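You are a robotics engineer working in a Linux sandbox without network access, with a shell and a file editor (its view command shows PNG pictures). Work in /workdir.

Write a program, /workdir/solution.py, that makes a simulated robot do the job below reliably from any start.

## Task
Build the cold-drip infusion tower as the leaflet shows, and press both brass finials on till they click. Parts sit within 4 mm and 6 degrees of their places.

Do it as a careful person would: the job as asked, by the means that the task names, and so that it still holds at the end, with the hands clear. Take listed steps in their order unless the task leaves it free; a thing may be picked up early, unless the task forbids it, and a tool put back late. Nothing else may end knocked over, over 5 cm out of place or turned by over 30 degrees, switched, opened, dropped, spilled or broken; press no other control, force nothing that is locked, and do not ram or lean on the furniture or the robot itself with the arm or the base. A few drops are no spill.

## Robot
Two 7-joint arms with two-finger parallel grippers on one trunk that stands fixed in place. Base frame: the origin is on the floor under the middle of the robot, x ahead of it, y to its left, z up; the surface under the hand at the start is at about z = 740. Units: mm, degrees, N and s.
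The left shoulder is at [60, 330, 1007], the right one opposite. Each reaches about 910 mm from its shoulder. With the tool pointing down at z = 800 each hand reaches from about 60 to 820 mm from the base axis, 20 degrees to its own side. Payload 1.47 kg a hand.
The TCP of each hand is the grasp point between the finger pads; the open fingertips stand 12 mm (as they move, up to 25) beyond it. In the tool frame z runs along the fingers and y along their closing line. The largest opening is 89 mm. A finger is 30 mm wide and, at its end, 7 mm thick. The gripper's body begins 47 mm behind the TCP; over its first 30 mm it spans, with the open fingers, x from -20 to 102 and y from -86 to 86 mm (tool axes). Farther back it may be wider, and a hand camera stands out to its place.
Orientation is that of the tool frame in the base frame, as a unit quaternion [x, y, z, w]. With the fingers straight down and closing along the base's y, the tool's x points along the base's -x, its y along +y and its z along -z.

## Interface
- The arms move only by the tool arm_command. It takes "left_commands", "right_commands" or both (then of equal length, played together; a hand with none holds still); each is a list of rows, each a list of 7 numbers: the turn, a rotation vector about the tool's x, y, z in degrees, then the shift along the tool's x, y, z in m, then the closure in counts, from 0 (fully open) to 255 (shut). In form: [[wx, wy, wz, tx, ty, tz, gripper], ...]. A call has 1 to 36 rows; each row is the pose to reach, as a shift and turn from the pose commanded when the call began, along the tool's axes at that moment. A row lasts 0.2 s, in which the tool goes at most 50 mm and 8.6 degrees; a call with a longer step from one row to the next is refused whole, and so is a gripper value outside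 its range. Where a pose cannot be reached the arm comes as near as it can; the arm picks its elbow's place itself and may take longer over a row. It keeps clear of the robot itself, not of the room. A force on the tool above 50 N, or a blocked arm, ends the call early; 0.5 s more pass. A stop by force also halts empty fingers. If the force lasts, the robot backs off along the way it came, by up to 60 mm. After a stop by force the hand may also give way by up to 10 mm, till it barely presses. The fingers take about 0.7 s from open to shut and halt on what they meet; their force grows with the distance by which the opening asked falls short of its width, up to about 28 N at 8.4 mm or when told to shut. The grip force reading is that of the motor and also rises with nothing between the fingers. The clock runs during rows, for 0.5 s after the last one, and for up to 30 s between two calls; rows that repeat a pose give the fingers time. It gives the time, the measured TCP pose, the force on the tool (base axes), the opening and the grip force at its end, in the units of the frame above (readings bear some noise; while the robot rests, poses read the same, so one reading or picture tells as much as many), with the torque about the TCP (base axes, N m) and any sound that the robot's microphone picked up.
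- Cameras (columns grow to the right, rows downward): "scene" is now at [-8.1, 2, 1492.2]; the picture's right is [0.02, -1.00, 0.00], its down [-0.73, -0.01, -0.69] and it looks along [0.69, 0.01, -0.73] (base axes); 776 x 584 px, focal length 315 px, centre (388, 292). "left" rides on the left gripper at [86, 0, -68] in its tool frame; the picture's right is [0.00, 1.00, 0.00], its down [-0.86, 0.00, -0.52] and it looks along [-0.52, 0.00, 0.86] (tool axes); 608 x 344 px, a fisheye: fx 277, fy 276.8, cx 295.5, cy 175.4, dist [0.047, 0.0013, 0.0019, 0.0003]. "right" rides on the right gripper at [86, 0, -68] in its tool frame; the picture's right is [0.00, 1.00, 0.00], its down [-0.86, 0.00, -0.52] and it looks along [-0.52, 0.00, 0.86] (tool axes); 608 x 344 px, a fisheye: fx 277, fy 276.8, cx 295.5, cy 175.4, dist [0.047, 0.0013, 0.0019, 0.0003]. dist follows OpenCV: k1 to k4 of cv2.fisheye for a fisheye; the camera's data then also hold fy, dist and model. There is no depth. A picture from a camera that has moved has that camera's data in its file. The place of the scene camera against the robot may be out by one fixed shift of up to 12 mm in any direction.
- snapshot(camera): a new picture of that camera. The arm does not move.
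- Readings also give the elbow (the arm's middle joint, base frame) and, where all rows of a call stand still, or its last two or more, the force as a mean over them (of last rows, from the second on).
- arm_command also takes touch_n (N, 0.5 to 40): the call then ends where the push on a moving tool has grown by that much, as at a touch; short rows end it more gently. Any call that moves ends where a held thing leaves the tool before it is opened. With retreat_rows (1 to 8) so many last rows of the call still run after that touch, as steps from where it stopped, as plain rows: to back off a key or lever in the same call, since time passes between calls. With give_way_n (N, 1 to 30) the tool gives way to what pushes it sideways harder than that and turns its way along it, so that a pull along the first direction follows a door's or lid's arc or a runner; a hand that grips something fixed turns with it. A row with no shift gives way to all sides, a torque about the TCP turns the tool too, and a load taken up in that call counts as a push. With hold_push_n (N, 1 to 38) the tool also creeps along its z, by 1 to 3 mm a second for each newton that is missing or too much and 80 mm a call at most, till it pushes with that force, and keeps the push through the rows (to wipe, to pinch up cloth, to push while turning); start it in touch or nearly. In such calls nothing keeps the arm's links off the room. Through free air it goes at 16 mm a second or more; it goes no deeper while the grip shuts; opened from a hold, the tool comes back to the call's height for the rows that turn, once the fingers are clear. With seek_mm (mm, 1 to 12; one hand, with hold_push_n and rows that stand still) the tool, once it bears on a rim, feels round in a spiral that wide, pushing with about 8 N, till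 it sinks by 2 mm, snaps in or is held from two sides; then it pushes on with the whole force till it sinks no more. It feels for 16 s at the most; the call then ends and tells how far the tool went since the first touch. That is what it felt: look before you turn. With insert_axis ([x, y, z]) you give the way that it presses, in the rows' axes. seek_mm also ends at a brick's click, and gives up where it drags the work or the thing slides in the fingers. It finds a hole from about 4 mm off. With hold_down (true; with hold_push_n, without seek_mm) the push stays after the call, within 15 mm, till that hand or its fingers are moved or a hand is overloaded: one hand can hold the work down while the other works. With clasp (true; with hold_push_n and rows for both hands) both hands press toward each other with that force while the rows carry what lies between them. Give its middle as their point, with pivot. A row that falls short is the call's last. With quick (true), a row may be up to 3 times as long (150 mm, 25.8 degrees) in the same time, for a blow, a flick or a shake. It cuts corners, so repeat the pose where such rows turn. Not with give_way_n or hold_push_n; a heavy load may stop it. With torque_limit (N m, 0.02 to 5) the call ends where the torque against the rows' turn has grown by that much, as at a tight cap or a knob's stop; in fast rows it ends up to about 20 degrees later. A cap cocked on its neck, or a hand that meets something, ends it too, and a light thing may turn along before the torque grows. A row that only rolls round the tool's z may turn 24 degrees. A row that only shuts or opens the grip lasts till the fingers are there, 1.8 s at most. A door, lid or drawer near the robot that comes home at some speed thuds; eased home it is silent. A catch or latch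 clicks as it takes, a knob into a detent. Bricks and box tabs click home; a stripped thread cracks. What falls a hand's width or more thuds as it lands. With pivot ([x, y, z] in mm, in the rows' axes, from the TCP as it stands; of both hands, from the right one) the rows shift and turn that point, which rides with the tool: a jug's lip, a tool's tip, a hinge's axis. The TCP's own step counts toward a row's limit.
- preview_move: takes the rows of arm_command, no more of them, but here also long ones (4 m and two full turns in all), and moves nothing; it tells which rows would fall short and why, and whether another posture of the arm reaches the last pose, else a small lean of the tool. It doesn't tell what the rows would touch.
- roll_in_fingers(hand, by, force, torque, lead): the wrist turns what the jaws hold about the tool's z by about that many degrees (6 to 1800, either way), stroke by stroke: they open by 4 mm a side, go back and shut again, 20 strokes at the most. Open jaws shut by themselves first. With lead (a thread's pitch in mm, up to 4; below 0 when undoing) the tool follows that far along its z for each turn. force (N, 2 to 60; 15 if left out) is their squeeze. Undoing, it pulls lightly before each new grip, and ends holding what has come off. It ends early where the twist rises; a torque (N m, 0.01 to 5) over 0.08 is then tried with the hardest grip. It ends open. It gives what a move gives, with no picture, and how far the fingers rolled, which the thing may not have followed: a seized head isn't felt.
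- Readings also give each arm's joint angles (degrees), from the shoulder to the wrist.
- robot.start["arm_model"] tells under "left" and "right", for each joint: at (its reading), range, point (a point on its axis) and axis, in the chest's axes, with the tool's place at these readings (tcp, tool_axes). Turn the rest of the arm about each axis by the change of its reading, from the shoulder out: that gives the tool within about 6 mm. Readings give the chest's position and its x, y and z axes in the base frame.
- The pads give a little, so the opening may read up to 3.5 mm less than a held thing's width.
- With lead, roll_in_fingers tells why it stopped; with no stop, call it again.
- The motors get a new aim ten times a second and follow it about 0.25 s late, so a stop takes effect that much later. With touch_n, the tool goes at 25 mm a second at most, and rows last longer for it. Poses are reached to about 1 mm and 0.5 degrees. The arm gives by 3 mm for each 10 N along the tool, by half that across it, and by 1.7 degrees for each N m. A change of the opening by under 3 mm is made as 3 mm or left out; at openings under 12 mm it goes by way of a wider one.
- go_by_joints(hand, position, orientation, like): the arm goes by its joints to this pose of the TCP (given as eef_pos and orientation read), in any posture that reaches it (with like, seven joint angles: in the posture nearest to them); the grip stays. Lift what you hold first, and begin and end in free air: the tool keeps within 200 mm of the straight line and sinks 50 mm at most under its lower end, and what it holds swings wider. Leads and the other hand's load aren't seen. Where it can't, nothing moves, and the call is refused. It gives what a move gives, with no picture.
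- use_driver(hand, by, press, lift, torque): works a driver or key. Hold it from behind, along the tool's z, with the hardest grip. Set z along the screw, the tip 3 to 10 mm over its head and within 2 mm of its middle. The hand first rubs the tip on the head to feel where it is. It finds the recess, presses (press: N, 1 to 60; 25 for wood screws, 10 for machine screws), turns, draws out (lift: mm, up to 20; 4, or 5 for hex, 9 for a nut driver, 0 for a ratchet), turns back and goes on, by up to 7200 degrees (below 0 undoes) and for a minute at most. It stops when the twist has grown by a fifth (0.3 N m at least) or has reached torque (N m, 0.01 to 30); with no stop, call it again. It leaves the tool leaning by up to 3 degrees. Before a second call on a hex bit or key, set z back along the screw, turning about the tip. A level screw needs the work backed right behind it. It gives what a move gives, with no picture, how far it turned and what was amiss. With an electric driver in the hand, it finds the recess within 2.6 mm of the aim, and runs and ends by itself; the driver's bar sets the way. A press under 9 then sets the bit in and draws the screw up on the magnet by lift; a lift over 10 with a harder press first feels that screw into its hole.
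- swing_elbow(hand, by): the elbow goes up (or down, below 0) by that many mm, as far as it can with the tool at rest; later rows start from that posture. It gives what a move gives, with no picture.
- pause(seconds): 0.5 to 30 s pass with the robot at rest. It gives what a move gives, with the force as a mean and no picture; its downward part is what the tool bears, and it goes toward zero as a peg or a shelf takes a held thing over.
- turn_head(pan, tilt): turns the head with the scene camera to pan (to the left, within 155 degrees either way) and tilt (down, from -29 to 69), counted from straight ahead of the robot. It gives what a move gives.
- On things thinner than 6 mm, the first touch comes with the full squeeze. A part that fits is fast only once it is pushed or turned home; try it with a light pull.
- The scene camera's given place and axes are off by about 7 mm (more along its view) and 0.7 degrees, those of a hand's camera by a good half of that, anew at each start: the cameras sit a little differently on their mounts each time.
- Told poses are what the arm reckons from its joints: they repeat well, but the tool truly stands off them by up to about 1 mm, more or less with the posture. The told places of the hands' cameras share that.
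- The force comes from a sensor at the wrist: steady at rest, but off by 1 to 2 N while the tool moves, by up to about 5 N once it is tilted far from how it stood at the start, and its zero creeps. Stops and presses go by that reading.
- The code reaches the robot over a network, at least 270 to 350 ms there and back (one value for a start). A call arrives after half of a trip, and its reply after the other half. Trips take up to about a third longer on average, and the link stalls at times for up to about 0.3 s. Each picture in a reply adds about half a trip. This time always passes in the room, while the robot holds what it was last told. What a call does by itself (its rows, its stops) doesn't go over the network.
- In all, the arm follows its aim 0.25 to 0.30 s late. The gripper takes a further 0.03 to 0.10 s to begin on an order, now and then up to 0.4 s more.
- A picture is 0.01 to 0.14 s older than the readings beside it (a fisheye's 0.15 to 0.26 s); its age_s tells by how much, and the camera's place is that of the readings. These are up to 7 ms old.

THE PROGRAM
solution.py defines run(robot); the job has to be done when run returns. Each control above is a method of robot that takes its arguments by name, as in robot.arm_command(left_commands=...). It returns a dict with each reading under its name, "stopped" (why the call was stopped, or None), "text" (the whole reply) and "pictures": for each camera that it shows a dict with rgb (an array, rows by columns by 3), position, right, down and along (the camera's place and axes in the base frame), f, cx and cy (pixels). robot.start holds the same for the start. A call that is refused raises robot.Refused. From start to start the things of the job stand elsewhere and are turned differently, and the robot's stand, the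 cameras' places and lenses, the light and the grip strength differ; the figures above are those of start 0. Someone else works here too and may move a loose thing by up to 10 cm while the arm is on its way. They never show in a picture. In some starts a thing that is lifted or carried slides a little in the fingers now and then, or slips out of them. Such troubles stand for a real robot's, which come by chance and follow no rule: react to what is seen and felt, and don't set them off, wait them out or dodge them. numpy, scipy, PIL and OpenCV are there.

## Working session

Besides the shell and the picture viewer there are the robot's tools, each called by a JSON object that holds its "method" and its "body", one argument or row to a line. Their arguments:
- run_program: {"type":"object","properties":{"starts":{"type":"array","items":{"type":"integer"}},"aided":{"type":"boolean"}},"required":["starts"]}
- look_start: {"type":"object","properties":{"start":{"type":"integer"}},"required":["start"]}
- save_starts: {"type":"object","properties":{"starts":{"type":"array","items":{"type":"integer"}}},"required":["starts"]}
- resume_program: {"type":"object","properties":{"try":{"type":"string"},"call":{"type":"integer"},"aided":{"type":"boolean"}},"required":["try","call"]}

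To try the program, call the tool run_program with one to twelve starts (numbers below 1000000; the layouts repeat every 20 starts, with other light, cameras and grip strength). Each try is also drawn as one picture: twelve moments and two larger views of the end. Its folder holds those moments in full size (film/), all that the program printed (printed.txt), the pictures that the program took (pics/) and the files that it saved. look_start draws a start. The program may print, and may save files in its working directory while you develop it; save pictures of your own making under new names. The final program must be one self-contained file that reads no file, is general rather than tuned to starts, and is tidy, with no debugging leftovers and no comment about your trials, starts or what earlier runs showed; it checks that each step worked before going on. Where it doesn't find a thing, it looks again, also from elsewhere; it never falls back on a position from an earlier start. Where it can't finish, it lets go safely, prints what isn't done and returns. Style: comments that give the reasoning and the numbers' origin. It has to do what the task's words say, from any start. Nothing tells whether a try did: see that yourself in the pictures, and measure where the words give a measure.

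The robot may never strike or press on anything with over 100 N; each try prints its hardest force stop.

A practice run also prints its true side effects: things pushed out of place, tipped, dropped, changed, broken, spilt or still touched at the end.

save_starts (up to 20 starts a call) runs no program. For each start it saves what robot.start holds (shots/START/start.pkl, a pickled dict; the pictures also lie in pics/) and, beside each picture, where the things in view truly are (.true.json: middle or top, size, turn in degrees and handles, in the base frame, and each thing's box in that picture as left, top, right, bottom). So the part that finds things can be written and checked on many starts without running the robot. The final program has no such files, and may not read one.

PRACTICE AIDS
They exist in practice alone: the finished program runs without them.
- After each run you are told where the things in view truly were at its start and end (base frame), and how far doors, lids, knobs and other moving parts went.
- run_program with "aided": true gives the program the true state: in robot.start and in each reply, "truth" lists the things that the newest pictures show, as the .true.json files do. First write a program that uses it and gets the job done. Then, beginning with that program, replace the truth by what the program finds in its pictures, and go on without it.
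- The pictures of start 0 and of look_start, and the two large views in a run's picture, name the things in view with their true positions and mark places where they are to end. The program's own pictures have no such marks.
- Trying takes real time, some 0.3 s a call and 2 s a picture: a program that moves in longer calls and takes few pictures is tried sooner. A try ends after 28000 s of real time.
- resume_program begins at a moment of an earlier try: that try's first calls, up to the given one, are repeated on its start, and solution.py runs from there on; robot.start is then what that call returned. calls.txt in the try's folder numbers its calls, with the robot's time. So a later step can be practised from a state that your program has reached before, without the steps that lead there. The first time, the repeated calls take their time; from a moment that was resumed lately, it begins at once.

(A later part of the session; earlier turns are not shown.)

```bash
cd /workdir; cat src/d_view.py src/e_find.py
```

```text
# ------------------------------------------------------------------ pictures

class Camera:
    """What is learnt about one hand camera: how it truly sits, and its colour cast."""

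    def __init__(self):
        self.correction = np.eye(4)
        self.cast = np.zeros(2)


# Straight stretches of a wide-open finger's outline, as its own camera sees it: their ends in the tool frame.
FINGER_OUTLINE = np.array([[[-10, 44.5, 10.5], [10, 44.5, 10.5]], [[-14, 44.5, -15], [-14, 44.5, 6]],
                           [[15, 47, 10.5], [15, 50.5, 10.5]], [[15, 53, -10], [15, 53, -23]]])


class View:
    """One picture of a hand camera, with the hand's pose and opening at the time."""

    def __init__(self, picture, camera, tool, width):
        self.picture, self.camera, self.tool = picture, camera, tool
        self.told = shift(picture["position"])
        self.told[:3, :3] = Rotation.from_matrix(
            np.column_stack([picture["right"], picture["down"], picture["along"]])).as_matrix()
        self.rgb = cv2.GaussianBlur(picture["rgb"].astype(np.float32), (0, 0), 0.7)
        # Blind are the black corners outside the lens's circle, and the hand's own fingers.
        rows, columns = np.indices(self.rgb.shape[:2])
        self.clear = (np.hypot(columns - picture["cx"], rows - picture["cy"]) < 1.14 * picture["f"]).astype(np.uint8)
        tip, half = fingertip(width), width / 2
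        for side in (1, -1):
            for box in ([(-15, 15), (0, 7.5), (0, 44)], [(-15, 15), (0, 14), (7, 44)],
                        [(-15, 15), (2, 25), (36, 75)], [(-15, 15), (10, 43), (50, 85)]):
                corners = np.array([(x, side * (half + y), tip - z) for x, y, z in itertools.product(*box)])
                outline = cv2.convexHull(self.project(apply(tool, corners)).round().astype(np.int32))
                cv2.fillConvexPoly(self.clear, outline, 0)
        self.clear = cv2.erode(self.clear, np.ones((7, 7)), borderValue=0)

    @property
    def pose(self):
        return self.told @ self.camera.correction

    @property
    def eye(self):
        return self.pose[:3, 3]

    def project(self, points):
        """Pixel of each point, by OpenCV's fisheye model."""
        pose, lens = self.pose, self.picture
        x, y, z = np.moveaxis((points - pose[:3, 3]) @ pose[:3, :3], -1, 0)
        out = np.hypot(x, y) + 1e-9
        off = np.minimum(np.arctan2(out, z), 1.5)
        scale = off * np.polyval([*lens["dist"][::-1], 1], off * off) / out
        return np.stack([lens["cx"] + lens["f"] * x * scale, lens["cy"] + lens["fy"] * y * scale], -1)

    @staticmethod
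    def sample(image, pixels):
        """An image's values at an array of pixels; 0 outside."""
        # OpenCV takes neither empty nor very long rows, so they are laid out 256 to a row.
        count = pixels.size // 2
        rows = np.zeros((count // 256 + 1, 256, 2), np.float32)
        rows.reshape(-1, 2)[:count] = pixels.reshape(-1, 2)
        values = cv2.remap(image, rows, None, cv2.INTER_LINEAR).reshape(-1, *image.shape[2:])
        return values[:count].reshape(pixels.shape[:-1] + image.shape[2:])

    def sees(self, points, things):
        """Which points are in the picture and hidden by none of these things."""
        seen = self.sample(self.clear, self.project(points)) > 0
        for thing in things:
            start = apply(inverse(thing.pose), points)
            way = unit(apply(inverse(thing.pose), self.eye) - start)
            # Only the stretch of each line of sight that passes the thing is tried.
            along = np.sum((thing.shape.centre - start) * way, axis=1)
            size = thing.shape.size
            near = seen & (along > -size) & (norm(start + along[:, None] * way - thing.shape.centre) < size)
            steps = np.maximum(along[near, None] - size, 1) + np.arange(0, 2 * size, 2.5)
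            seen[near] = ~thing.shape.hides(start[near, None] + steps[..., None] * way[near, None]).any(1)
        return seen

    def model_edges(self, thing, others):
        """The thing's edges that this picture should show, in the thing's own frame."""
        eye = apply(inverse(thing.pose), self.eye)[0]
        spacing = 3 * norm(eye - thing.shape.centre) / self.picture["f"]  # three pixels
        edges = [edge for piece in thing.shape.pieces for edge in piece.edges(eye, spacing)]
        points, tangents = map(np.vstack, zip(*edges))
        seen = self.sees(apply(thing.pose, points), [thing, *others])
        return points[seen], tangents[seen]

    def finger_edges(self):
        """Points and tangents on the outlines of both open fingers, in the base frame."""
        ends = apply(self.tool, np.vstack([FINGER_OUTLINE * [1, side, 1] for side in (1, -1)]))
        return np.vstack(np.linspace(ends[:, 0], ends[:, 1], 6)), np.tile(unit(ends[:, 1] - ends[:, 0]), (6, 1))

    def find_edges(self, points, tangents, reach):
        """Looks across each model edge for the picture's edge, within about `reach` pixels.

        Returns the normals, the offsets along them, and weights from 0 to 1.
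        """
        pixels = self.project(points)
        along = unit(self.project(points + tangents) - pixels)
        normals = along[:, ::-1] * [1, -1]
        steps = np.arange(-np.ceil(2.5 * reach + 1.5), 2.5 * reach + 2.5, 0.5)
        across = pixels[:, None] + steps[:, None] * normals[:, None]
        before, on, after = (self.sample(self.rgb, across + k * along[:, None]) for k in (-1, 0, 1))
        colour = (before + on + after) / 3
        # Contrast counts against the brightness there, so that shade makes no difference.
        level = colour.mean((1, 2))[:, None] + 25
        change = norm(colour[:, 2:] - colour[:, :-2]) / level
        lengthwise = norm(after - before)[:, 2:-2] / 2 / level
        left, middle, right = change[:, :-2], change[:, 1:-1], change[:, 2:]
        offsets = steps[2:-2] + 0.25 * (right - left) / np.maximum(2 * middle - left - right, 1e-6)
        strength = np.clip((middle - 1.5 * lengthwise - 0.02) / 0.08, 0, 1) * (middle >= left) * (middle > right)
        weights = strength * np.exp(-0.5 * (offsets / reach) ** 2)
        best = np.arange(len(points)), weights.argmax(1)
        return normals, offsets[best] * (weights[best] > 0), weights[best]

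    def evidence(self, thing, reach):
        """How many of a thing's edge points the picture shows, beyond the 0.3 that chance can give."""
        points, tangents = self.model_edges(thing, [])
        if not len(points):
            return 0.0
        points = apply(thing.pose, points)
        weights = self.find_edges(points, tangents @ thing.pose[:3, :3].T, reach)[2]
        # Edges that fall together count once.
        pixels = self.project(points)
        return np.sum((weights - 0.3) / cKDTree(pixels).query_ball_point(pixels, 2.2, return_length=True))

    def rates(self, points, normals, frame):
        """Pixels that edges move along their normals as the points turn and shift in a frame."""
        pixels = self.project(points)
        push = np.column_stack([np.sum((self.project(points + axis / 10) - pixels) * normals, 1) * 10
                                for axis in frame[:3, :3].T])
        return np.hstack([np.cross(apply(inverse(frame), points), push) * np.pi / 180, push])


def twist(values):
    """The pose for three turns (degrees) and three shifts."""
    return shift(values[3:]) @ turn(values[:3])


def fit(thing, views, spread, others=(), frame=None, reach=5.0, calibrate=False):
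    """Moves a thing till its edges lie on those in the pictures; returns the share that do.

    `spread` is how far it may be off to begin with: three turns and three shifts in
    `frame`, by default level axes at its centre. With `calibrate` the views' camera is
    corrected as well; the task puts its error at some 4 mm and 0.4 degrees.
    """
    frame = shift(thing.centre) if frame is None else frame
    local = inverse(frame) @ thing.pose
    camera = views[0].camera
    firmness = 1 / np.maximum([*spread, *([0.4] * 3 + [4] * 3 if calibrate else [])], 1e-3) ** 2
    values = np.zeros(len(firmness))
    if calibrate:
        values[6:] = np.concatenate(difference(np.eye(4), camera.correction))
    schedule = [*np.geomspace(reach, 1, 7), 1, 1]
    for count, width in enumerate(schedule):
        if count % 3 == 0:
            edges = [view.model_edges(thing, others) for view in views]
        normal, pull, found = np.diag(firmness), -firmness * values, []
        for view, (points, tangents) in zip(views, edges):
            if not len(points):
                continue
            points = apply(thing.pose, points)
            normals, offsets, weights = view.find_edges(points, tangents @ thing.pose[:3, :3].T, width)
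            rates = view.rates(points, normals, shift(frame[:3, :3] @ values[3:6]) @ frame)
            if calibrate:
                rates = np.hstack([rates, -view.rates(points, normals, view.pose)])
            normal += rates.T * weights @ rates
            pull += rates.T * weights @ offsets
            found.append(weights)
        if not found:
            return 0.0
        # From afar a camera's shift looks much like a turn; the fingers, close by, tell the two apart.
        for view in views if calibrate else ():
            points, tangents = view.finger_edges()
            normals, offsets, weights = view.find_edges(points, tangents, 1.5 * width)
            rates = -view.rates(points, normals, view.pose)
            normal[6:, 6:] += rates.T * weights @ rates
            pull[6:] += rates.T * weights @ offsets
        values += np.linalg.solve(normal, pull)
        thing.pose = frame @ twist(values[:6]) @ local
        if calibrate:
            camera.correction = twist(values[6:])
    return np.concatenate(found).mean()


# ------------------------------------------------------------------ finding things

# Which of the maps in `material_maps` shows each material.
CHANNEL = {"red": 0, "brass": 1, "valve": 1, "dark": 2, "black": 2, "glass": 3, "steel": 3}
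CELL = 4.0  # mm between the places tried
LAYER = 6.0  # mm between the heights sampled
# Where parts can be: all that the two hands reach in front of the robot.
AREA = np.array([[200.0, -640], [940, 600]])


def ramp(values, low, high):
    return np.clip((values - low) / (high - low), 0, 1)


def tints(rgb):
    """Logarithms of red over green and green over blue, which shade hardly changes."""
    return -np.diff(np.log(rgb + 6), axis=-1)


def learn_cast(views):
    """The table is grey and fills most of the work area, so its median tint is the cast."""
    grid = np.mgrid[420:740:10, -350:350:10, TABLE:TABLE + 1].reshape(3, -1).T
    colours = [view.sample(view.rgb, view.project(grid))[view.sees(grid, [])] for view in views]
    views[0].camera.cast = np.median(tints(np.vstack(colours)), axis=0)


def material_maps(view):
    """How much each pixel looks like red wood, brass, something dark, and glass or steel."""
    warm, yellow = np.moveaxis(tints(view.rgb) - view.camera.cast, -1, 0)
    grey = 1 - ramp(np.hypot(warm, yellow), 0.08, 0.2)
    light = np.log(view.rgb.mean(2) + 6)
    light -= np.median(light[(grey > 0.5) & (view.clear > 0)])
    dark = ramp(-light, 0.45, 1.1)
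    # Glass and steel are as grey as the table, but for their fine lines.
    lines = abs(cv2.GaussianBlur(light, (0, 0), 0.8) - cv2.GaussianBlur(light, (0, 0), 2.5))
    # Paper has such lines too, but is warmer; near coloured things the lines are theirs.
    plain = cv2.erode(grey * (1 - dark), np.ones((7, 7))) * ramp(-cv2.GaussianBlur(warm, (0, 0), 3), -0.035, -0.01)
    marks = cv2.GaussianBlur(ramp(lines, 0.008, 0.03) * plain, (0, 0), 1.5)
    red, brass = ramp(warm - 0.75 * yellow, 0.02, 0.1), ramp(yellow - warm, 0.03, 0.38)
    return np.dstack([red, brass, dark, marks]).astype(np.float32)


class Volume:
    """The materials that several pictures show, averaged at each point over an area.

    `taken` are points known to lie in other things.
    """

    def __init__(self, views, area=AREA, taken=np.empty((0, 3))):
        self.views, self.taken, self.layers = views, taken, {}
        self.maps = [material_maps(view) for view in views]
        self.grid = np.moveaxis(np.mgrid[area[0, 0]:area[1, 0]:CELL, area[0, 1]:area[1, 1]:CELL, 0:1], 0, -1)[:, :, 0]

    def layer(self, z):
        if z not in self.layers:
            points, total, count = self.grid + z * Z, 0, 0.02
            for view, maps in zip(self.views, self.maps):
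                pixels = view.project(points)
                # Nearer pictures show more, and count for more.
                weight = view.sample(view.clear, pixels) * (400 / norm(points - view.eye)) ** 2
                total, count = total + view.sample(maps, pixels) * weight[..., None], count + weight
            self.layers[z] = (total / count[..., None]).astype(np.float32)
        return self.layers[z]

    def match(self, shape, pose):
        """For each place: how much more of its materials lies within the shape than round it."""
        reach = CELL * np.ceil(shape.size / CELL + 5)
        cells = np.moveaxis(np.mgrid[-reach:reach + 1:CELL, -reach:reach + 1:CELL, 0:1], 0, -1)[:, :, 0]
        heights = np.arange(TABLE + LAYER / 2, apply(pose, shape.skin)[:, 2].max(), LAYER)
        local = apply(inverse(pose), cells + heights[:, None, None, None] * Z)
        scores = []
        faint = ["glass"]
        faint += ["valve"] if pose[2, 2] > 0.9 else []  # a standing reservoir shades it
        faint += ["dark"] if pose[2, 2] < -0.5 and shape is LID else []  # an overturned lid hides its knob
        pieces = [piece for piece in shape.pieces if piece.material not in faint] or shape.pieces
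        for channel in {CHANNEL[piece.material] for piece in pieces}:
            depth = np.max([p.depth(local) for p in pieces if CHANNEL[p.material] == channel], axis=0)
            # Lines spread beyond the body that draws them.
            within = ramp(depth + (7 if channel == CHANNEL["glass"] else 0), -2, 1)
            if shape.racked and pose[2, 2] > 0.99 and pose[2, 3] == TABLE + shape.racked:
                within[heights < TABLE + 36] = 0  # hidden in its holder
            near, far = (ndimage.maximum_filter(within, (1, size, size)) for size in (3, 7))
            kernels = within / within.sum() - (far - near) / (far - near).sum()
            scores.append(sum(cv2.filter2D(self.layer(z)[..., channel], -1, kernel, borderType=cv2.BORDER_CONSTANT)
                              for z, kernel in zip(heights, kernels) if kernel.any()))
        return np.prod(np.maximum(scores, 0), axis=0) ** (1 / len(scores))

    def clearness(self, thing):
        """1, or less where the thing's glass should be but the pictures show wood or black."""
        glass = thing.skin[thing.shape.materials == "glass"]
        if not len(glass):
            return 1.0
        murk = [view.sample(maps, view.project(glass))[view.sees(glass, [])][:, [0, 2]].max(1)
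                for view, maps in zip(self.views, self.maps)]
        return (1 - np.concatenate([*murk, [0]]).mean()) ** 2

    def candidates(self, shape, others, count, astray):
        """The best matches clear of other things, as (score, thing); some share a place."""
        peaks = []
        for pose in shape.resting_poses(astray):
            score = self.match(shape, pose)
            tops = np.argwhere((score == ndimage.maximum_filter(score, 7)) & (score > 0.05))
            tops = sorted(map(tuple, tops), key=lambda cell: -score[cell])[:count]
            peaks += [(score[cell], Thing(shape, shift(self.grid[cell]) @ pose, astray)) for cell in tops]
        chosen = []
        # Most things stand as they were laid out, so the many ways to lie must not crowd those out.
        for upright, quota in ((True, count // 2), (False, count)):
            for score, thing in sorted(peaks, key=lambda peak: -peak[0]):
                if len(chosen) == quota:
                    break
                rivals = [other for _, other in chosen if norm(thing.centre - other.centre) < 30]
                fresh = all(angle(thing.pose[:3, 2], other.pose[:3, 2]) > 19 for other in rivals)
                if fresh and len(rivals) < max(4, count // 3) and (thing.lean < 20 or not upright):
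                    if not any(map(thing.overlaps, others)) and np.sum(thing.depth(self.taken) > 0) < 10:
                        chosen.append((score, thing))
        return chosen


def resting_spread(thing):
    """How a thing at rest may be off from a rough pose: turns about x, y, z and shifts."""
    if thing.astray:
        return [8, 8, 10, 8, 8, 6]
    if thing.shape.flat:
        return [0, 0, 8, 8, 8, 0]
    return [0.3, 0.3, 0, 8, 8, 0] if thing.lean < 20 else [1, 1, 15, 8, 8, 0.3]


# How many matches to try, and whether in odd poses. Each round is for when the ones before have failed.
ROUNDS = [(16, False), (64, False), (24, True)]


def search(shape, volume, others, count, astray):
    """Things of this shape that the pictures may show, as (belief, thing), best first."""
    found = []
    for colour, thing in volume.candidates(shape, others, count, astray):
        views = [view for view in volume.views if view.sees(thing.skin[::20], []).mean() > 0.5]
        views = sorted(views, key=lambda view: norm(view.eye - thing.centre))[:6]
        if views:
            # The ends of a long flat part may be far out, since colour tells its heading poorly.
            for reach in (10, 4) if shape.flat else (4,):
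                edges = fit(thing, views, resting_spread(thing), others, reach=reach)
            thing.note = (colour, edges)  # dev
            # A finial is mostly found lying, and all else standing.
            likelihood = 0.65 if astray else 1 if (thing.lean > 20) == (shape is FINIAL) else 0.8
            if not thing.sunk:
                found.append((np.sqrt(colour) * edges * volume.clearness(thing) * likelihood, thing))
    return sorted(found, key=lambda pair: -pair[0])


CHANCE = 0.2  # the share of its edges that a part may seem to show where it is not


def end_on(thing, view):
    """Whether a glass is seen from its open end. It then shows only what its wall bends towards the eye."""
    return thing.shape.glassy and angle(view.eye - thing.centre, thing.pose[:3, 2]) < 12


def plain(thing, view=None):
    """The share of its edges that a part shows at the least from close by; glass shows fewer."""
    return CHANCE if view and end_on(thing, view) else 0.33 if thing.shape.glassy else 0.45


def locate(part, view, others, clutter):
    """Measures a loose part from close by, and looks round for it if it is not there.

    Returns the share of its edges that were found.
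    """
    def measured(thing):
        return fit(thing, [view], resting_spread(thing), others, reach=6) * (not thing.sunk), thing

    share, best = measured(Thing(part.shape, part.pose, part.astray))
    # Things get moved by up to 100 mm. Clutter close to the part may be the part itself, wrongly posed.
    volume = Volume([view], part.centre[:2] + [[-150], [150]], clutter[norm(clutter - part.centre) > 90])
    for count, astray in ROUNDS:
        for _, rival in search(part.shape, volume, others, count // 2, astray):
            # Where the part shows plainly, only a better pose at that same place can replace it.
            if share < plain(part) or rival.overlaps(best):
                # It must win clearly, and the more so in an odd pose, which is freer to fit.
                value = measured(rival)[0] * min(volume.clearness(rival) / 0.8, 1) - (0.15 if astray else 0.08)
                if value > max(share, 0.8 * plain(part)):
                    share, best = value, rival
        if share > plain(part) + 0.1:
            break
    share, best = measured(best)
    part.pose, part.astray = best.pose, best.astray
    return share


def find_slide(part, view, pads, pulled, play, bumped):
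    """Measures a held part, which can slide along the pads by `play` and swing between them.

    `pads` is the tool's frame, moved to where the part was gripped. One picture tells little
    along its sight, so the likely ways are tried first: down, or along `pulled`, which in the
    tool's frame was down when it was lifted; once `bumped`, up and round too.
    """
    spread = np.array([0.5, 1.5, 1 if part.shape.flat else 0.3, 0.6, 0.5, 0.6])
    down, local = unit(-pads[2, :3] * [1, 0, 1]), inverse(pads) @ part.pose
    share = fit(part, [view], spread, frame=pads, reach=3)
    # Mostly it has not moved, so a rival has to win by more than the count's own scatter.
    scatter = 0.8 * np.sqrt(len(view.model_edges(part, [])[0]))
    best = view.evidence(part, 1) + scatter
    likely = [down, pulled] if angle(pulled, down) > 20 else [down]
    fan = [turn(aside * Y)[:3, :3] @ down for aside in range(-30, 31, 10)]
    for ways, loose in () if end_on(part, view) else ((likely, bumped), (fan, True)):
        rivals = [(Thing(part.shape, pads @ shift(far * way) @ turn(swing * Y) @ local), far * way, swing)
                  for way in ways for far in np.arange(-8 * bumped, play, 2)
                  for swing in (range(-24, 25, 6) if loose else [0])]
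        for rival, slide, swing in sorted(rivals, key=lambda rival: -view.evidence(rival[0], 2))[:4]:
            value = fit(rival, [view], spread * [1, 1 + loose, 1, 1.5, 1, 1.5], frame=pads @ shift(slide), reach=3)
            evidence = view.evidence(rival, 1) - 0.2 * (norm(slide) + abs(swing) / 3)
            if evidence > best:
                best, share, part.pose = evidence, value, rival.pose
        # The wide search is for a part that still shows poorly; glass always does, and would mislead it.
        if share > plain(part) + 0.2 or part.shape.glassy:
            break
        best += scatter / 2
    return share


def stereo(a, b):
    """Points on whatever stands on the table, from two pictures taken side by side."""
    across = unit(b.eye - a.eye)
    ahead = unit(a.pose[:3, 2] - across * (a.pose[:3, 2] @ across))
    # Both are redrawn so that a point shows in the same row: columns are angles along the baseline.
    step, disparities = 1 / a.picture["f"], 112
    pitch, sweep = np.mgrid[-1.1:1.1:step, -1.12 - disparities * step:1.12:step]
    rays = (np.sin(sweep)[..., None] * across + np.cos(sweep)[..., None]
            * (np.cos(pitch)[..., None] * ahead + np.sin(pitch)[..., None] * np.cross(ahead, across)))
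    images, clear = [], []
    for view in (a, b):
        pixels = view.project(view.eye + rays)
        images.append(view.sample(np.log(view.rgb + 20), pixels))
        clear.append(view.sample(view.clear, pixels) > 0)
    matcher = cv2.StereoSGBM_create(0, disparities, 5, 600, 2400, 1, 63, 20, 40, 1)
    disparity = matcher.compute(*(np.clip((image - 3) * 97, 0, 255).astype(np.uint8) for image in images)) / 16
    # Only sharp edges across the baseline are trusted: bare surfaces and shadows mislead.
    slopes = [[norm(cv2.Sobel(image, cv2.CV_32F, *way, scale=1 / 8)) for way in ((1, 0), (0, 1))] for image in images]
    sharp = [in_row > np.maximum(0.07, 0.4 * in_column) for in_row, in_column in slopes]
    rows, columns = np.nonzero(clear[0] & sharp[0] & (disparity > 15))
    shifts = disparity[rows, columns]
    good = (clear[1] & sharp[1])[rows, (columns - shifts).round().astype(int)]
    ranges = norm(b.eye - a.eye) * np.cos(sweep[rows, columns] - shifts * step) / np.sin(shifts * step)
    points = (a.eye + rays[rows, columns] * ranges[:, None])[good]
    return points[(points[:, 2] > TABLE + 14) & (points[:, 2] < TABLE + 290) & (points[:, 0] > AREA[0, 0] + 40)]


MARGIN = 14.0  # how far off a part's skin stereo may put its edges


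def find_clutter(pairs, views, things):
    """Points that fill all else on the table, from its top down: holders, leaflets, bottles."""
    points = np.vstack([stereo(a, b) for a, b in pairs])
    points = points[thin_out(points, 3)]
    # The parts have shapes of their own, and must not leave a ghost when they are taken.
    points = points[np.all([thing.depth(points) < -MARGIN for thing in things], axis=0)]
    # A mismatch hangs in the air: from other sides, bare table shows in its place.
    seen, busy = 0, 0
    for view in views:
        contrast = cv2.morphologyEx(np.log(view.rgb + 20), cv2.MORPH_GRADIENT, np.ones((5, 5))).max(2)
        visible = view.sees(points, [])
        seen, busy = seen + visible, busy + visible * (view.sample(contrast, view.project(points)) > 0.15)
    points = points[(busy >= 0.85 * seen) & (seen > 2)]
    for radius, least in ((15, 6), (40, 20)):
        points = points[cKDTree(points).query_ball_point(points, radius, return_length=True) >= least]
    columns = points[:, None] - np.outer(range(0, 290, 8), Z)
    # Nothing stands on a part, so a point that hangs over one is a mismatch too.
    columns = columns[np.all([thing.depth(columns.reshape(-1, 3)).reshape(columns.shape[:2]).max(1) < 0
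                              for thing in things], axis=0)]
    columns = columns[columns[..., 2] > TABLE]
    return columns[thin_out(columns, 8)]


def find_wall(views):
    """The y at which the grey table meets the wall on its left; far off if it doesn't."""
    strip = np.moveaxis(np.mgrid[480:800:10, 380:900:2, TABLE:TABLE + 1], 0, -1)[:, :, 0]
    colour = [np.where(view.sample(view.clear, view.project(strip)) > 0,
                       np.sum(tints(view.sample(view.rgb, view.project(strip))) - view.camera.cast, -1), np.nan)
              for view in views]
    colour = np.ma.median(np.ma.masked_invalid(np.vstack(colour)), axis=0).filled(1)
    return strip[0, np.flatnonzero(ndimage.median_filter(colour, 15) < 0.1).max(initial=0), 1]
```

```bash
cd /workdir; cat src/f_plan.py; cat src/z_dev.py
```

```text
# ------------------------------------------------------------------ planning

ROOMY = 25.0  # clearance that a move through free air should have, and beyond which none is measured
BACK_OFF = 60.0  # how far behind a grasp, along the fingers, the hand stops to look
# The robot's mast and the two columns under its shoulders, as the hand cameras show them.
TRUNK = np.vstack([ring(radius, z, 15)[0] + [x, y, 0]
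                   for x, y, radius, top in ((-85, 0, 35, 1560), (60, 330, 80, 1090), (60, -330, 80, 1090))
                   for z in np.arange(TABLE, top, 15)])
# A resting arm is folded back over its own column, out of the other's way.
REST = np.array([-22.0, -56, 10, 112, 0, 122, 0])


class Room:
    """All that one arm must keep clear of."""

    def __init__(self, arm, other, posture, points, wall):
        self.arm, self.wall, self.tree = arm, wall, cKDTree(np.vstack([points, TRUNK]))
        self.other = self.bulk(other, posture)

    @staticmethod
    def bulk(arm, joints):
        """Centres and radii of the spheres of an arm's links, with a few for its whole hand and its shoulder."""
        centres, radii = arm.link_spheres(joints)
        tool, pivots, _ = arm.forward(joints)
        hand = apply(tool, np.array([[0, 0, -20.0], [40, 0, -90], [0, 0, -170]]))
        return np.concatenate([centres, hand, pivots[:, 1:2]], 1), np.append(radii, [70, 85, 60, 120])

    def gaps(self, centres, radii):
        """The least gap between each set of spheres and the things, or the wall."""
        gaps = np.minimum(self.wall - centres[..., 1] - radii, ROOMY)
        for group in (radii < 12, radii >= 12):
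            if group.any():
                far = self.tree.query(centres[:, group], distance_upper_bound=radii[group].max() + ROOMY)[0]
                gaps[:, group] = np.minimum(gaps[:, group], far - radii[group])
        return gaps.min(1)

    def hand_gaps(self, poses, spheres):
        """Clearance at each tool pose. Only fingers may come close to the table."""
        centres, radii = apply(poses, spheres[:, :3]), spheres[:, 3]
        return np.minimum(self.gaps(centres, radii), (centres[..., 2] - radii - TABLE)[:, radii >= 12].min(1))

    def arm_gaps(self, joints):
        """Clearance of the links at each posture. The robot wants 30 mm more between its arms."""
        centres, radii = self.bulk(self.arm, joints)
        apart = norm(centres[:, :, None] - self.other[0]) - radii[:, None] - self.other[1] - 30
        centres, radii = self.arm.link_spheres(joints)
        return np.min([self.gaps(centres, radii), apart.min((1, 2)), (centres[..., 2] - radii - TABLE).min(1)], axis=0)

    def stops(self, start, goal):
        """Postures that may serve as stops on the way between two."""
        arm, stops = self.arm, []
        # Each end and the middle, raised and drawn in towards the shoulder.
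        moves = [(40, 0), (90, 0), (160, 0), (30, 70), (110, 90), (220, 60), (320, 80), (60, 160), (190, 170)]
        for joints in (start, (start + goal) / 2, goal):
            pose = arm.forward(joints)[0][0]
            inward = unit((arm.pivots[0] - pose[:3, 3]) * [1, 1, 0])
            stops += list(arm.solve(np.array([shift(up * Z + back * inward) @ pose for up, back in moves]), joints)[0])
        # The arm folded back or held high, where the wrist can turn freely.
        wrists = [start[4:], goal[4:], [0, 70, start[6]], [0, 70, goal[6]]]
        return np.array(stops + [[j1, j2, goal[2], j4, *wrist] for j1 in (start[0], goal[0])
                                 for j2, j4 in ((-40, 120), (-15, 80)) for wrist in wrists])

    def route(self, goal, spheres):
        """Postures that lead to the goal posture, with these spheres riding on the tool."""
        arm = self.arm

        def gaps(joints):
            tools = arm.forward(joints)[0]
            above = (apply(tools, spheres[:, :3])[..., 2] - spheres[:, 3]).min(1) - TABLE
            return np.min([self.hand_gaps(tools, spheres), self.arm_gaps(joints), above], axis=0), tools[:, :3, 3]

        def shortfall(a, b):
            found, points = gaps(np.linspace(a, b, int(abs(a - b).max() / 1.5) + 3))
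            # The ends may be tight, but the way has to open out from them.
            away = norm(points[:, None] - end_points)
            wanted = np.minimum(end_gaps + away, np.maximum(end_gaps, 0) + 0.2 * away).min(1) - 2
            return max(np.max(np.minimum(wanted, ROOMY - 5) - found), 0)

        end_gaps, end_points = gaps(np.array([arm.joints, goal]))
        stops = self.stops(arm.joints, goal)
        stops = np.vstack([arm.joints, goal, stops[gaps(stops)[0] > min(*end_gaps, 10)]])
        # A leg costs its largest turn, and 30 for the stop. It is checked only once the
        # cheapest way uses it; each millimetre of clearance that it lacks then costs 60 more.
        costs, lacks = abs(stops[:, None] - stops).max(2) + 30, {}
        while True:
            onward, way = dijkstra(costs, indices=1, return_predecessors=True)[1], [0]
            while way[-1] != 1:
                way.append(onward[way[-1]])
            fresh = [leg for leg in itertools.pairwise(way) if leg not in lacks]
            if not fresh:
                break
            for a, b in fresh:
                lacks[a, b] = lacks[b, a] = shortfall(stops[a], stops[b])
                costs[a, b] = costs[b, a] = costs[a, b] + 60 * lacks[a, b]
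        print("    route", arm.name, len(way) - 1, "short", [round(float(lacks[leg]), 1) for leg in itertools.pairwise(way)], "ends", end_gaps, "tried", len(lacks) // 2) if len(lacks) > 12 else 0  # dev
        if max(lacks[leg] for leg in itertools.pairwise(way)) > 10:
            raise Trouble(f"the {arm.name} arm has no clear way")
        return stops[way[1:]]


def downward(thing):
    """The heading, round a lying part's own axis, in which the table is."""
    return np.degrees(np.arctan2(-thing.pose[2, 1], -thing.pose[2, 0]))


class Hold:
    """How a kind of part is held.

    The pads close on `width` at `height` above its foot, `depth` from the fingertips,
    and the fingers stay above `ledge`, where it is wider or sits in something. They
    are wider by `GAPE` on their way in, and by `slack` to let it go.
    """

    GAPE = 20.0
    ROLLS = (0,)  # how far from level the jaws may close on a part that lies

    def __init__(self, width, height, depth, ledge=-np.inf, slack=9.0):
        self.width, self.height, self.depth, self.ledge = width, height, depth, ledge
        self.approach, self.release = min(width + self.GAPE, 89), min(width + slack, 89)
        self.tip = fingertip(width)
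        self.corners = np.array([[x, side * (self.approach / 2 + 7), self.tip] for x in (15, -15) for side in (1, -1)])

    def choices(self, thing):
        """The (yaw, tilt) pairs, in the part's own frame, that are worth trying."""
        if thing.shape.flat:
            # Across the ring, no farther round than keeps the fingers off the shelf's arms.
            return [(end + yaw, tilt) for end in (0, 180) for yaw in (0, 15, -15, 30, -30)
                    for tilt in (0, 15, 30, -15, -30)]
        if thing.lean < 20:
            angles = itertools.product(range(0, 360, 15), (0, 10, 20, 30, 42, 70, -15, -30))
        elif thing.lean > 160:
            angles = itertools.product(range(0, 360, 15), (180, 160, 140, 120, 110, -160, -145))
        else:
            # A part that lies is taken with the hand leaning 60 degrees at most.
            angles = [(downward(thing) + 90 - 90 * side + roll, side * tilt) for side in (1, -1) for roll in self.ROLLS
                      for tilt in range(0, 181, 10 if roll else 5) if abs(tilt - thing.lean) < 61]
        # The camera looks at the pads 46 degrees off the fingers; along that line a finial's ball hides its socket.
        return [(yaw, tilt) for yaw, tilt in angles if thing.shape is not FINIAL or abs(tilt - 46) > 21]

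    def shallowness(self, grasp):
        """How much too near to the pads' edges the part is gripped; a slide would lose it."""
        x, _, z = apply(inverse(grasp), self.height * Z)[0]
        return round(max(self.depth - (self.tip - z), abs(x) - 5, 0), 1)

    def off_table(self, pose, grasp):
        """The grasp, raised along the pads if need be till the fingertips are just clear of the table."""
        up = (pose @ grasp)[2, :3] * [1, 0, 1]
        return grasp @ shift(max(TABLE + 1.5 - apply(pose @ grasp, self.corners)[:, 2].min(), 0) * up / (up @ up))

    def grasp(self, pose, yaw, tilt):
        """The tool's pose in the part's own frame, for a part that rests at `pose`."""
        grasps = []
        # Leaning fingers reach lowest with one corner, so they may do better off their middle.
        for aside in (0, 4, -4, 8, -8):
            grasp = tool_pose(self.height * Z, yaw, tilt) @ shift([aside, 0, self.depth - self.tip])
            grasp = shift(max(self.ledge - apply(grasp, self.corners)[:, 2].min(), 0) * Z) @ grasp
            grasps.append(self.off_table(pose, grasp))
        return min(grasps, key=self.shallowness)


class SpareHold(Hold):
    """A hold for a part that lies hemmed in or far off: barely open, and with one finger higher if need be."""

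    GAPE = 10.0
    ROLLS = range(-45, 46, 15)


class EndHold(SpareHold):
    """A hold on the two ends of a lying part that has no room at its sides."""

    def choices(self, thing):
        return [(downward(thing) + 90 - 90 * side + lean, 90 * side, aside)
                for side in (1, -1) for lean in range(-45, 46, 5) for aside in (0, 7, -7)]

    def grasp(self, pose, yaw, tilt, aside=0):
        endways = tool_pose(self.height * Z, yaw, tilt) @ turn(90 * Z)
        return self.off_table(pose, endways @ shift([aside, 0, self.depth - self.tip]))


# The filter is let go in the chamber's 48 mm mouth, where fingers opened any wider would wedge.
HOLDS = {
    FLASK: Hold(56, 24, 12, 10), LONG_POST: Hold(22, 131, 18, 30), SHORT_POST: Hold(22, 62, 18, 20),
    SHELF: Hold(76, 6, 4, 2.5), CHAMBER: Hold(52, 88, 10, 78), FILTER: Hold(14, 83.5, 6, 77.5, slack=4.5),
    FINIAL: Hold(23, 21.8, 10, 3), RESERVOIR: Hold(51, 72, 14, 55), LID: Hold(19, 23, 9, 14)}
# Most of these serve only to set the part down elsewhere.
SPARE_HOLDS = {
    FLASK: [SpareHold(56, 24, 8, 10), SpareHold(39, 60, 8)],
    LONG_POST: [SpareHold(22, 131, 8), *(SpareHold(20, height, 8) for height in (85, 45, 15))],
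    SHORT_POST: [SpareHold(22, 68, 8), SpareHold(20, 35, 8), SpareHold(22, 6, 8)],
    CHAMBER: [SpareHold(52, 88, 8, 78), SpareHold(52, 35, 8)],
    FILTER: [SpareHold(14, 80, 5), SpareHold(44, 2.5, 8)],
    FINIAL: [SpareHold(23, 21.8, 10, 3), EndHold(33, 16.6, 10)],
    RESERVOIR: [SpareHold(51, 76, 8, 55), SpareHold(61, 50, 8)],
    LID: [SpareHold(55, 9.5, 8)]}


def holds_for(thing):
    """The holds to try, in order. Once a part is upside down, the usual place to hold is on the table."""
    if thing.lean < 20 or thing.shape.flat:
        return [HOLDS[thing.shape]]
    return SPARE_HOLDS[thing.shape] if thing.lean > 125 else [HOLDS[thing.shape], *SPARE_HOLDS[thing.shape]]


def strain(joints):
    """A cost for postures near the planning bounds, where corrections have little play."""
    margin = np.delete(np.minimum(joints - Arm.LOW, Arm.HIGH - joints), 2, axis=-1)
    return np.sum(np.maximum(20 - margin, 0) + 12 * np.maximum(6 - margin, 0), axis=-1)


def rate_moves(room, chains, width):
    """First postures and costs for chains of tool poses that are joined by straight moves.

    The cost is infinite for a chain that is out of reach or would touch something.
    """
    arm, spheres = room.arm, hand_spheres(width)
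    joints, fine = arm.solve(chains[:, 0])
    postures, gaps = [joints], np.full(len(chains), ROOMY)
    for before, after in itertools.pairwise(np.swapaxes(chains, 0, 1)):
        joints = postures[-1].copy()
        if fine.any():
            joints[fine], reached = arm.solve(after[fine], joints[fine])
            fine[fine] = reached & (abs(joints - postures[-1])[fine].max(1) < 35)
        for share in (0, 0.25, 0.5, 0.75, 1) if fine.any() else ():
            gaps[fine] = np.minimum(gaps[fine], room.hand_gaps(before[fine] + share * (after - before)[fine], spheres))
        postures.append(joints)
    for joints in postures if fine.any() else ():
        gaps[fine] = np.minimum(gaps[fine], room.arm_gaps(joints[fine]) - 5)
    cost = strain(np.array(postures)).max(0) + 300 / np.maximum(gaps, 2) + 200 * np.maximum(2 - gaps, 0)
    cost += 0.1 * abs(postures[0][:, [4, 6]]).sum(1)
    cost += sum(80 * (abs(postures[0] - doubt).max(1) < 20) for doubt in arm.doubts)
    return postures[0], np.where(fine & (gaps > 0), cost, np.inf)



# ---- development harness (not part of the final file)
import pickle as _pk, traceback as _tb, time as _tm
class _Log:
    def __init__(s, robot):
        s._r = robot; s.start = robot.start; s.Refused = robot.Refused; s.calls = []; s.truth = {}
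    def __getattr__(s, name):
        def call(**kw):
            try:
                out = getattr(s._r, name)(**kw)
            except s._r.Refused as e:
                s.calls.append((name, kw, 'REFUSED ' + str(e))); print('  [refused]', name, e); raise
            o = dict(out); o['pictures'] = {c: {k: v for k, v in p.items() if k != 'rgb'} for c, p in out.get('pictures', {}).items()}
            s.calls.append((name, kw, o)); _DEV['n'] = len(s.calls)
            for t in out.get('truth') or []: _DEV['truth'].append(dict(t, n=len(s.calls)))
            return out
        return call
_DEV = {'n': 0, 'truth': []}
_print = print; _out = open('dev.txt', 'w', buffering=1)
def print(*a, **k):
    _print(*a, **k, file=_out)
    if str(a[0]).startswith(('Trouble', 'Not done', 'The tower', 'Traceback', 'calls')): _print(*a, **k)
_NAMES = {'base': 'tower base', 'finial': 'brass finial'}
def dev_err(th):
    """estimate minus truth (newest picture that shows such a thing near)"""
    if th.pose is None: return 'LOST'
    c = [t for t in _DEV['truth'] if t['name'] == _NAMES.get(th.shape.name, th.shape.name)]
    if not c: return ''
    near = [t for t in c if norm(th.centre - t['centre']) < 30]
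    t = max(near, key=lambda t: t['n']) if near else min(c, key=lambda t: norm(th.centre - t['centre']))
    s = f"err{(th.centre - t['centre']).round(1)} lean {th.lean:.1f}/{t['tilt']}"
    if th.shape.flat: s += f" dyaw {(np.degrees(np.arctan2(th.pose[1, 0], th.pose[0, 0])) - t['yaw'] + 90) % 180 - 90:.1f}"
    return s + ('' if t['n'] >= _DEV['n'] - 1 else ' (old)')
def dev_text(arm):
    return [l for l in arm.reading['text'].split('\n') if not l.startswith(('left_', 'right_', 'chest', 'head', 'clock', 'stops so', 'left joints', 'right joints')) and 'changed by as much' not in l]
def dev_tip(b, arm, seat):
    return ''
import os as _os
class _P(_pk.Pickler):
    def persistent_id(s, o):
        if isinstance(o, _Log): return 'robot'
        if isinstance(o, (Shape, type)):
            for k, v in globals().items():
                if v is o and (isinstance(o, Shape) or o.__module__ == Shape.__module__): return k
class _U(_pk.Unpickler):
    def persistent_load(s, k): return s.robot if k == 'robot' else globals()[k]
def dev_checkpoint(b, sure):
    keep = [a.reading for a in b.arms]
    for a in b.arms: a.reading = None
    _P(open(f'ck_{_DEV["n"] + _DEV.get("base", 0):04d}.pkl', 'wb')).dump((b, sure))
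    for a, r in zip(b.arms, keep): a.reading = r
_run = run
def run(robot):
    np.set_printoptions(precision=1, suppress=True, linewidth=200)
    log = _Log(robot); t = _tm.process_time()
    try:
        if robot.start['clock'] > 1:
            f = open('/workdir/resume.txt').read().strip(); u = _U(open(f, 'rb')); u.robot = log; b, sure = u.load()
            _DEV['base'] = int(f[-8:-4]); b.__dict__.setdefault('failures', 0); b.scene.__dict__.setdefault('fixtures', b.scene.clutter)
            for a in b.arms: a.reading = robot.start
            if sure:
                real = b.survey
                def once(closely): del b.survey
                b.survey = once; ck = dev_checkpoint
                globals()['dev_checkpoint'] = lambda b, s: ck(b, s) if 'survey' not in b.__dict__ else 0
            if 'experiment' in globals(): experiment(b)
            else: b.build(); b.finish()
        else:
            _run(log)
    except Exception:
        print(_tb.format_exc())
    finally:
        st = {k: v for k, v in robot.start.items() if k != 'pictures'}
        _pk.dump((st, log.calls), open('log.pkl', 'wb'))
        print('calls', len(log.calls), 'cpu', round(_tm.process_time() - t))

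# practice of the recovery: the program itself lets one part fall over, once (only while /workdir/drop.txt exists)
if _os.path.exists('/workdir/drop.txt'):
    for _k, _name in enumerate(open('/workdir/drop.txt').read().split()):
        try: _os.mkdir(f'/workdir/v/drop_{_k}'); break
        except FileExistsError: pass
    _target, _place = globals()[_name], Builder.place
    def place(b, arm, seat):
        part = arm.load
        if part.shape is _target and seat.on and 'dropped' not in _DEV:
            _DEV['dropped'] = 1; rng = np.random.default_rng(int(abs(arm.pose[0, 3]) * 100))
            load = apply(arm.grip, part.shape.skin[::5]); sp = np.vstack([hand_spheres(arm.hold.approach), np.column_stack([load, np.full(len(load), 2)])])
            for _ in range(60):
                goal = shift(32 * turn(rng.uniform(0, 360) * Z)[:3, 0]) @ arm.pose @ turn(rng.choice([-1, 1]) * (8 if part.shape.height > 100 else 20) * Y)
                if b.room(arm).hand_gaps(goal[None], sp)[0] > 4 and arm.solve(goal[None], arm.joints)[1][0]: break
            arm.line(goal); arm.load = part.pose = None
            arm.set_width(arm.hold.approach + 10); arm.line(shift(40 * Z) @ arm.pose)
            raise Trouble('practice: let the ' + part.shape.name + ' fall')
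        _place(b, arm, seat)
        if seat.on and part.shape is _target and not any(s.shape is _target for s in b.scene.empty_seats()):
            print('Trouble: none, practice part is in'); raise ZeroDivisionError
    Builder.place = place
```

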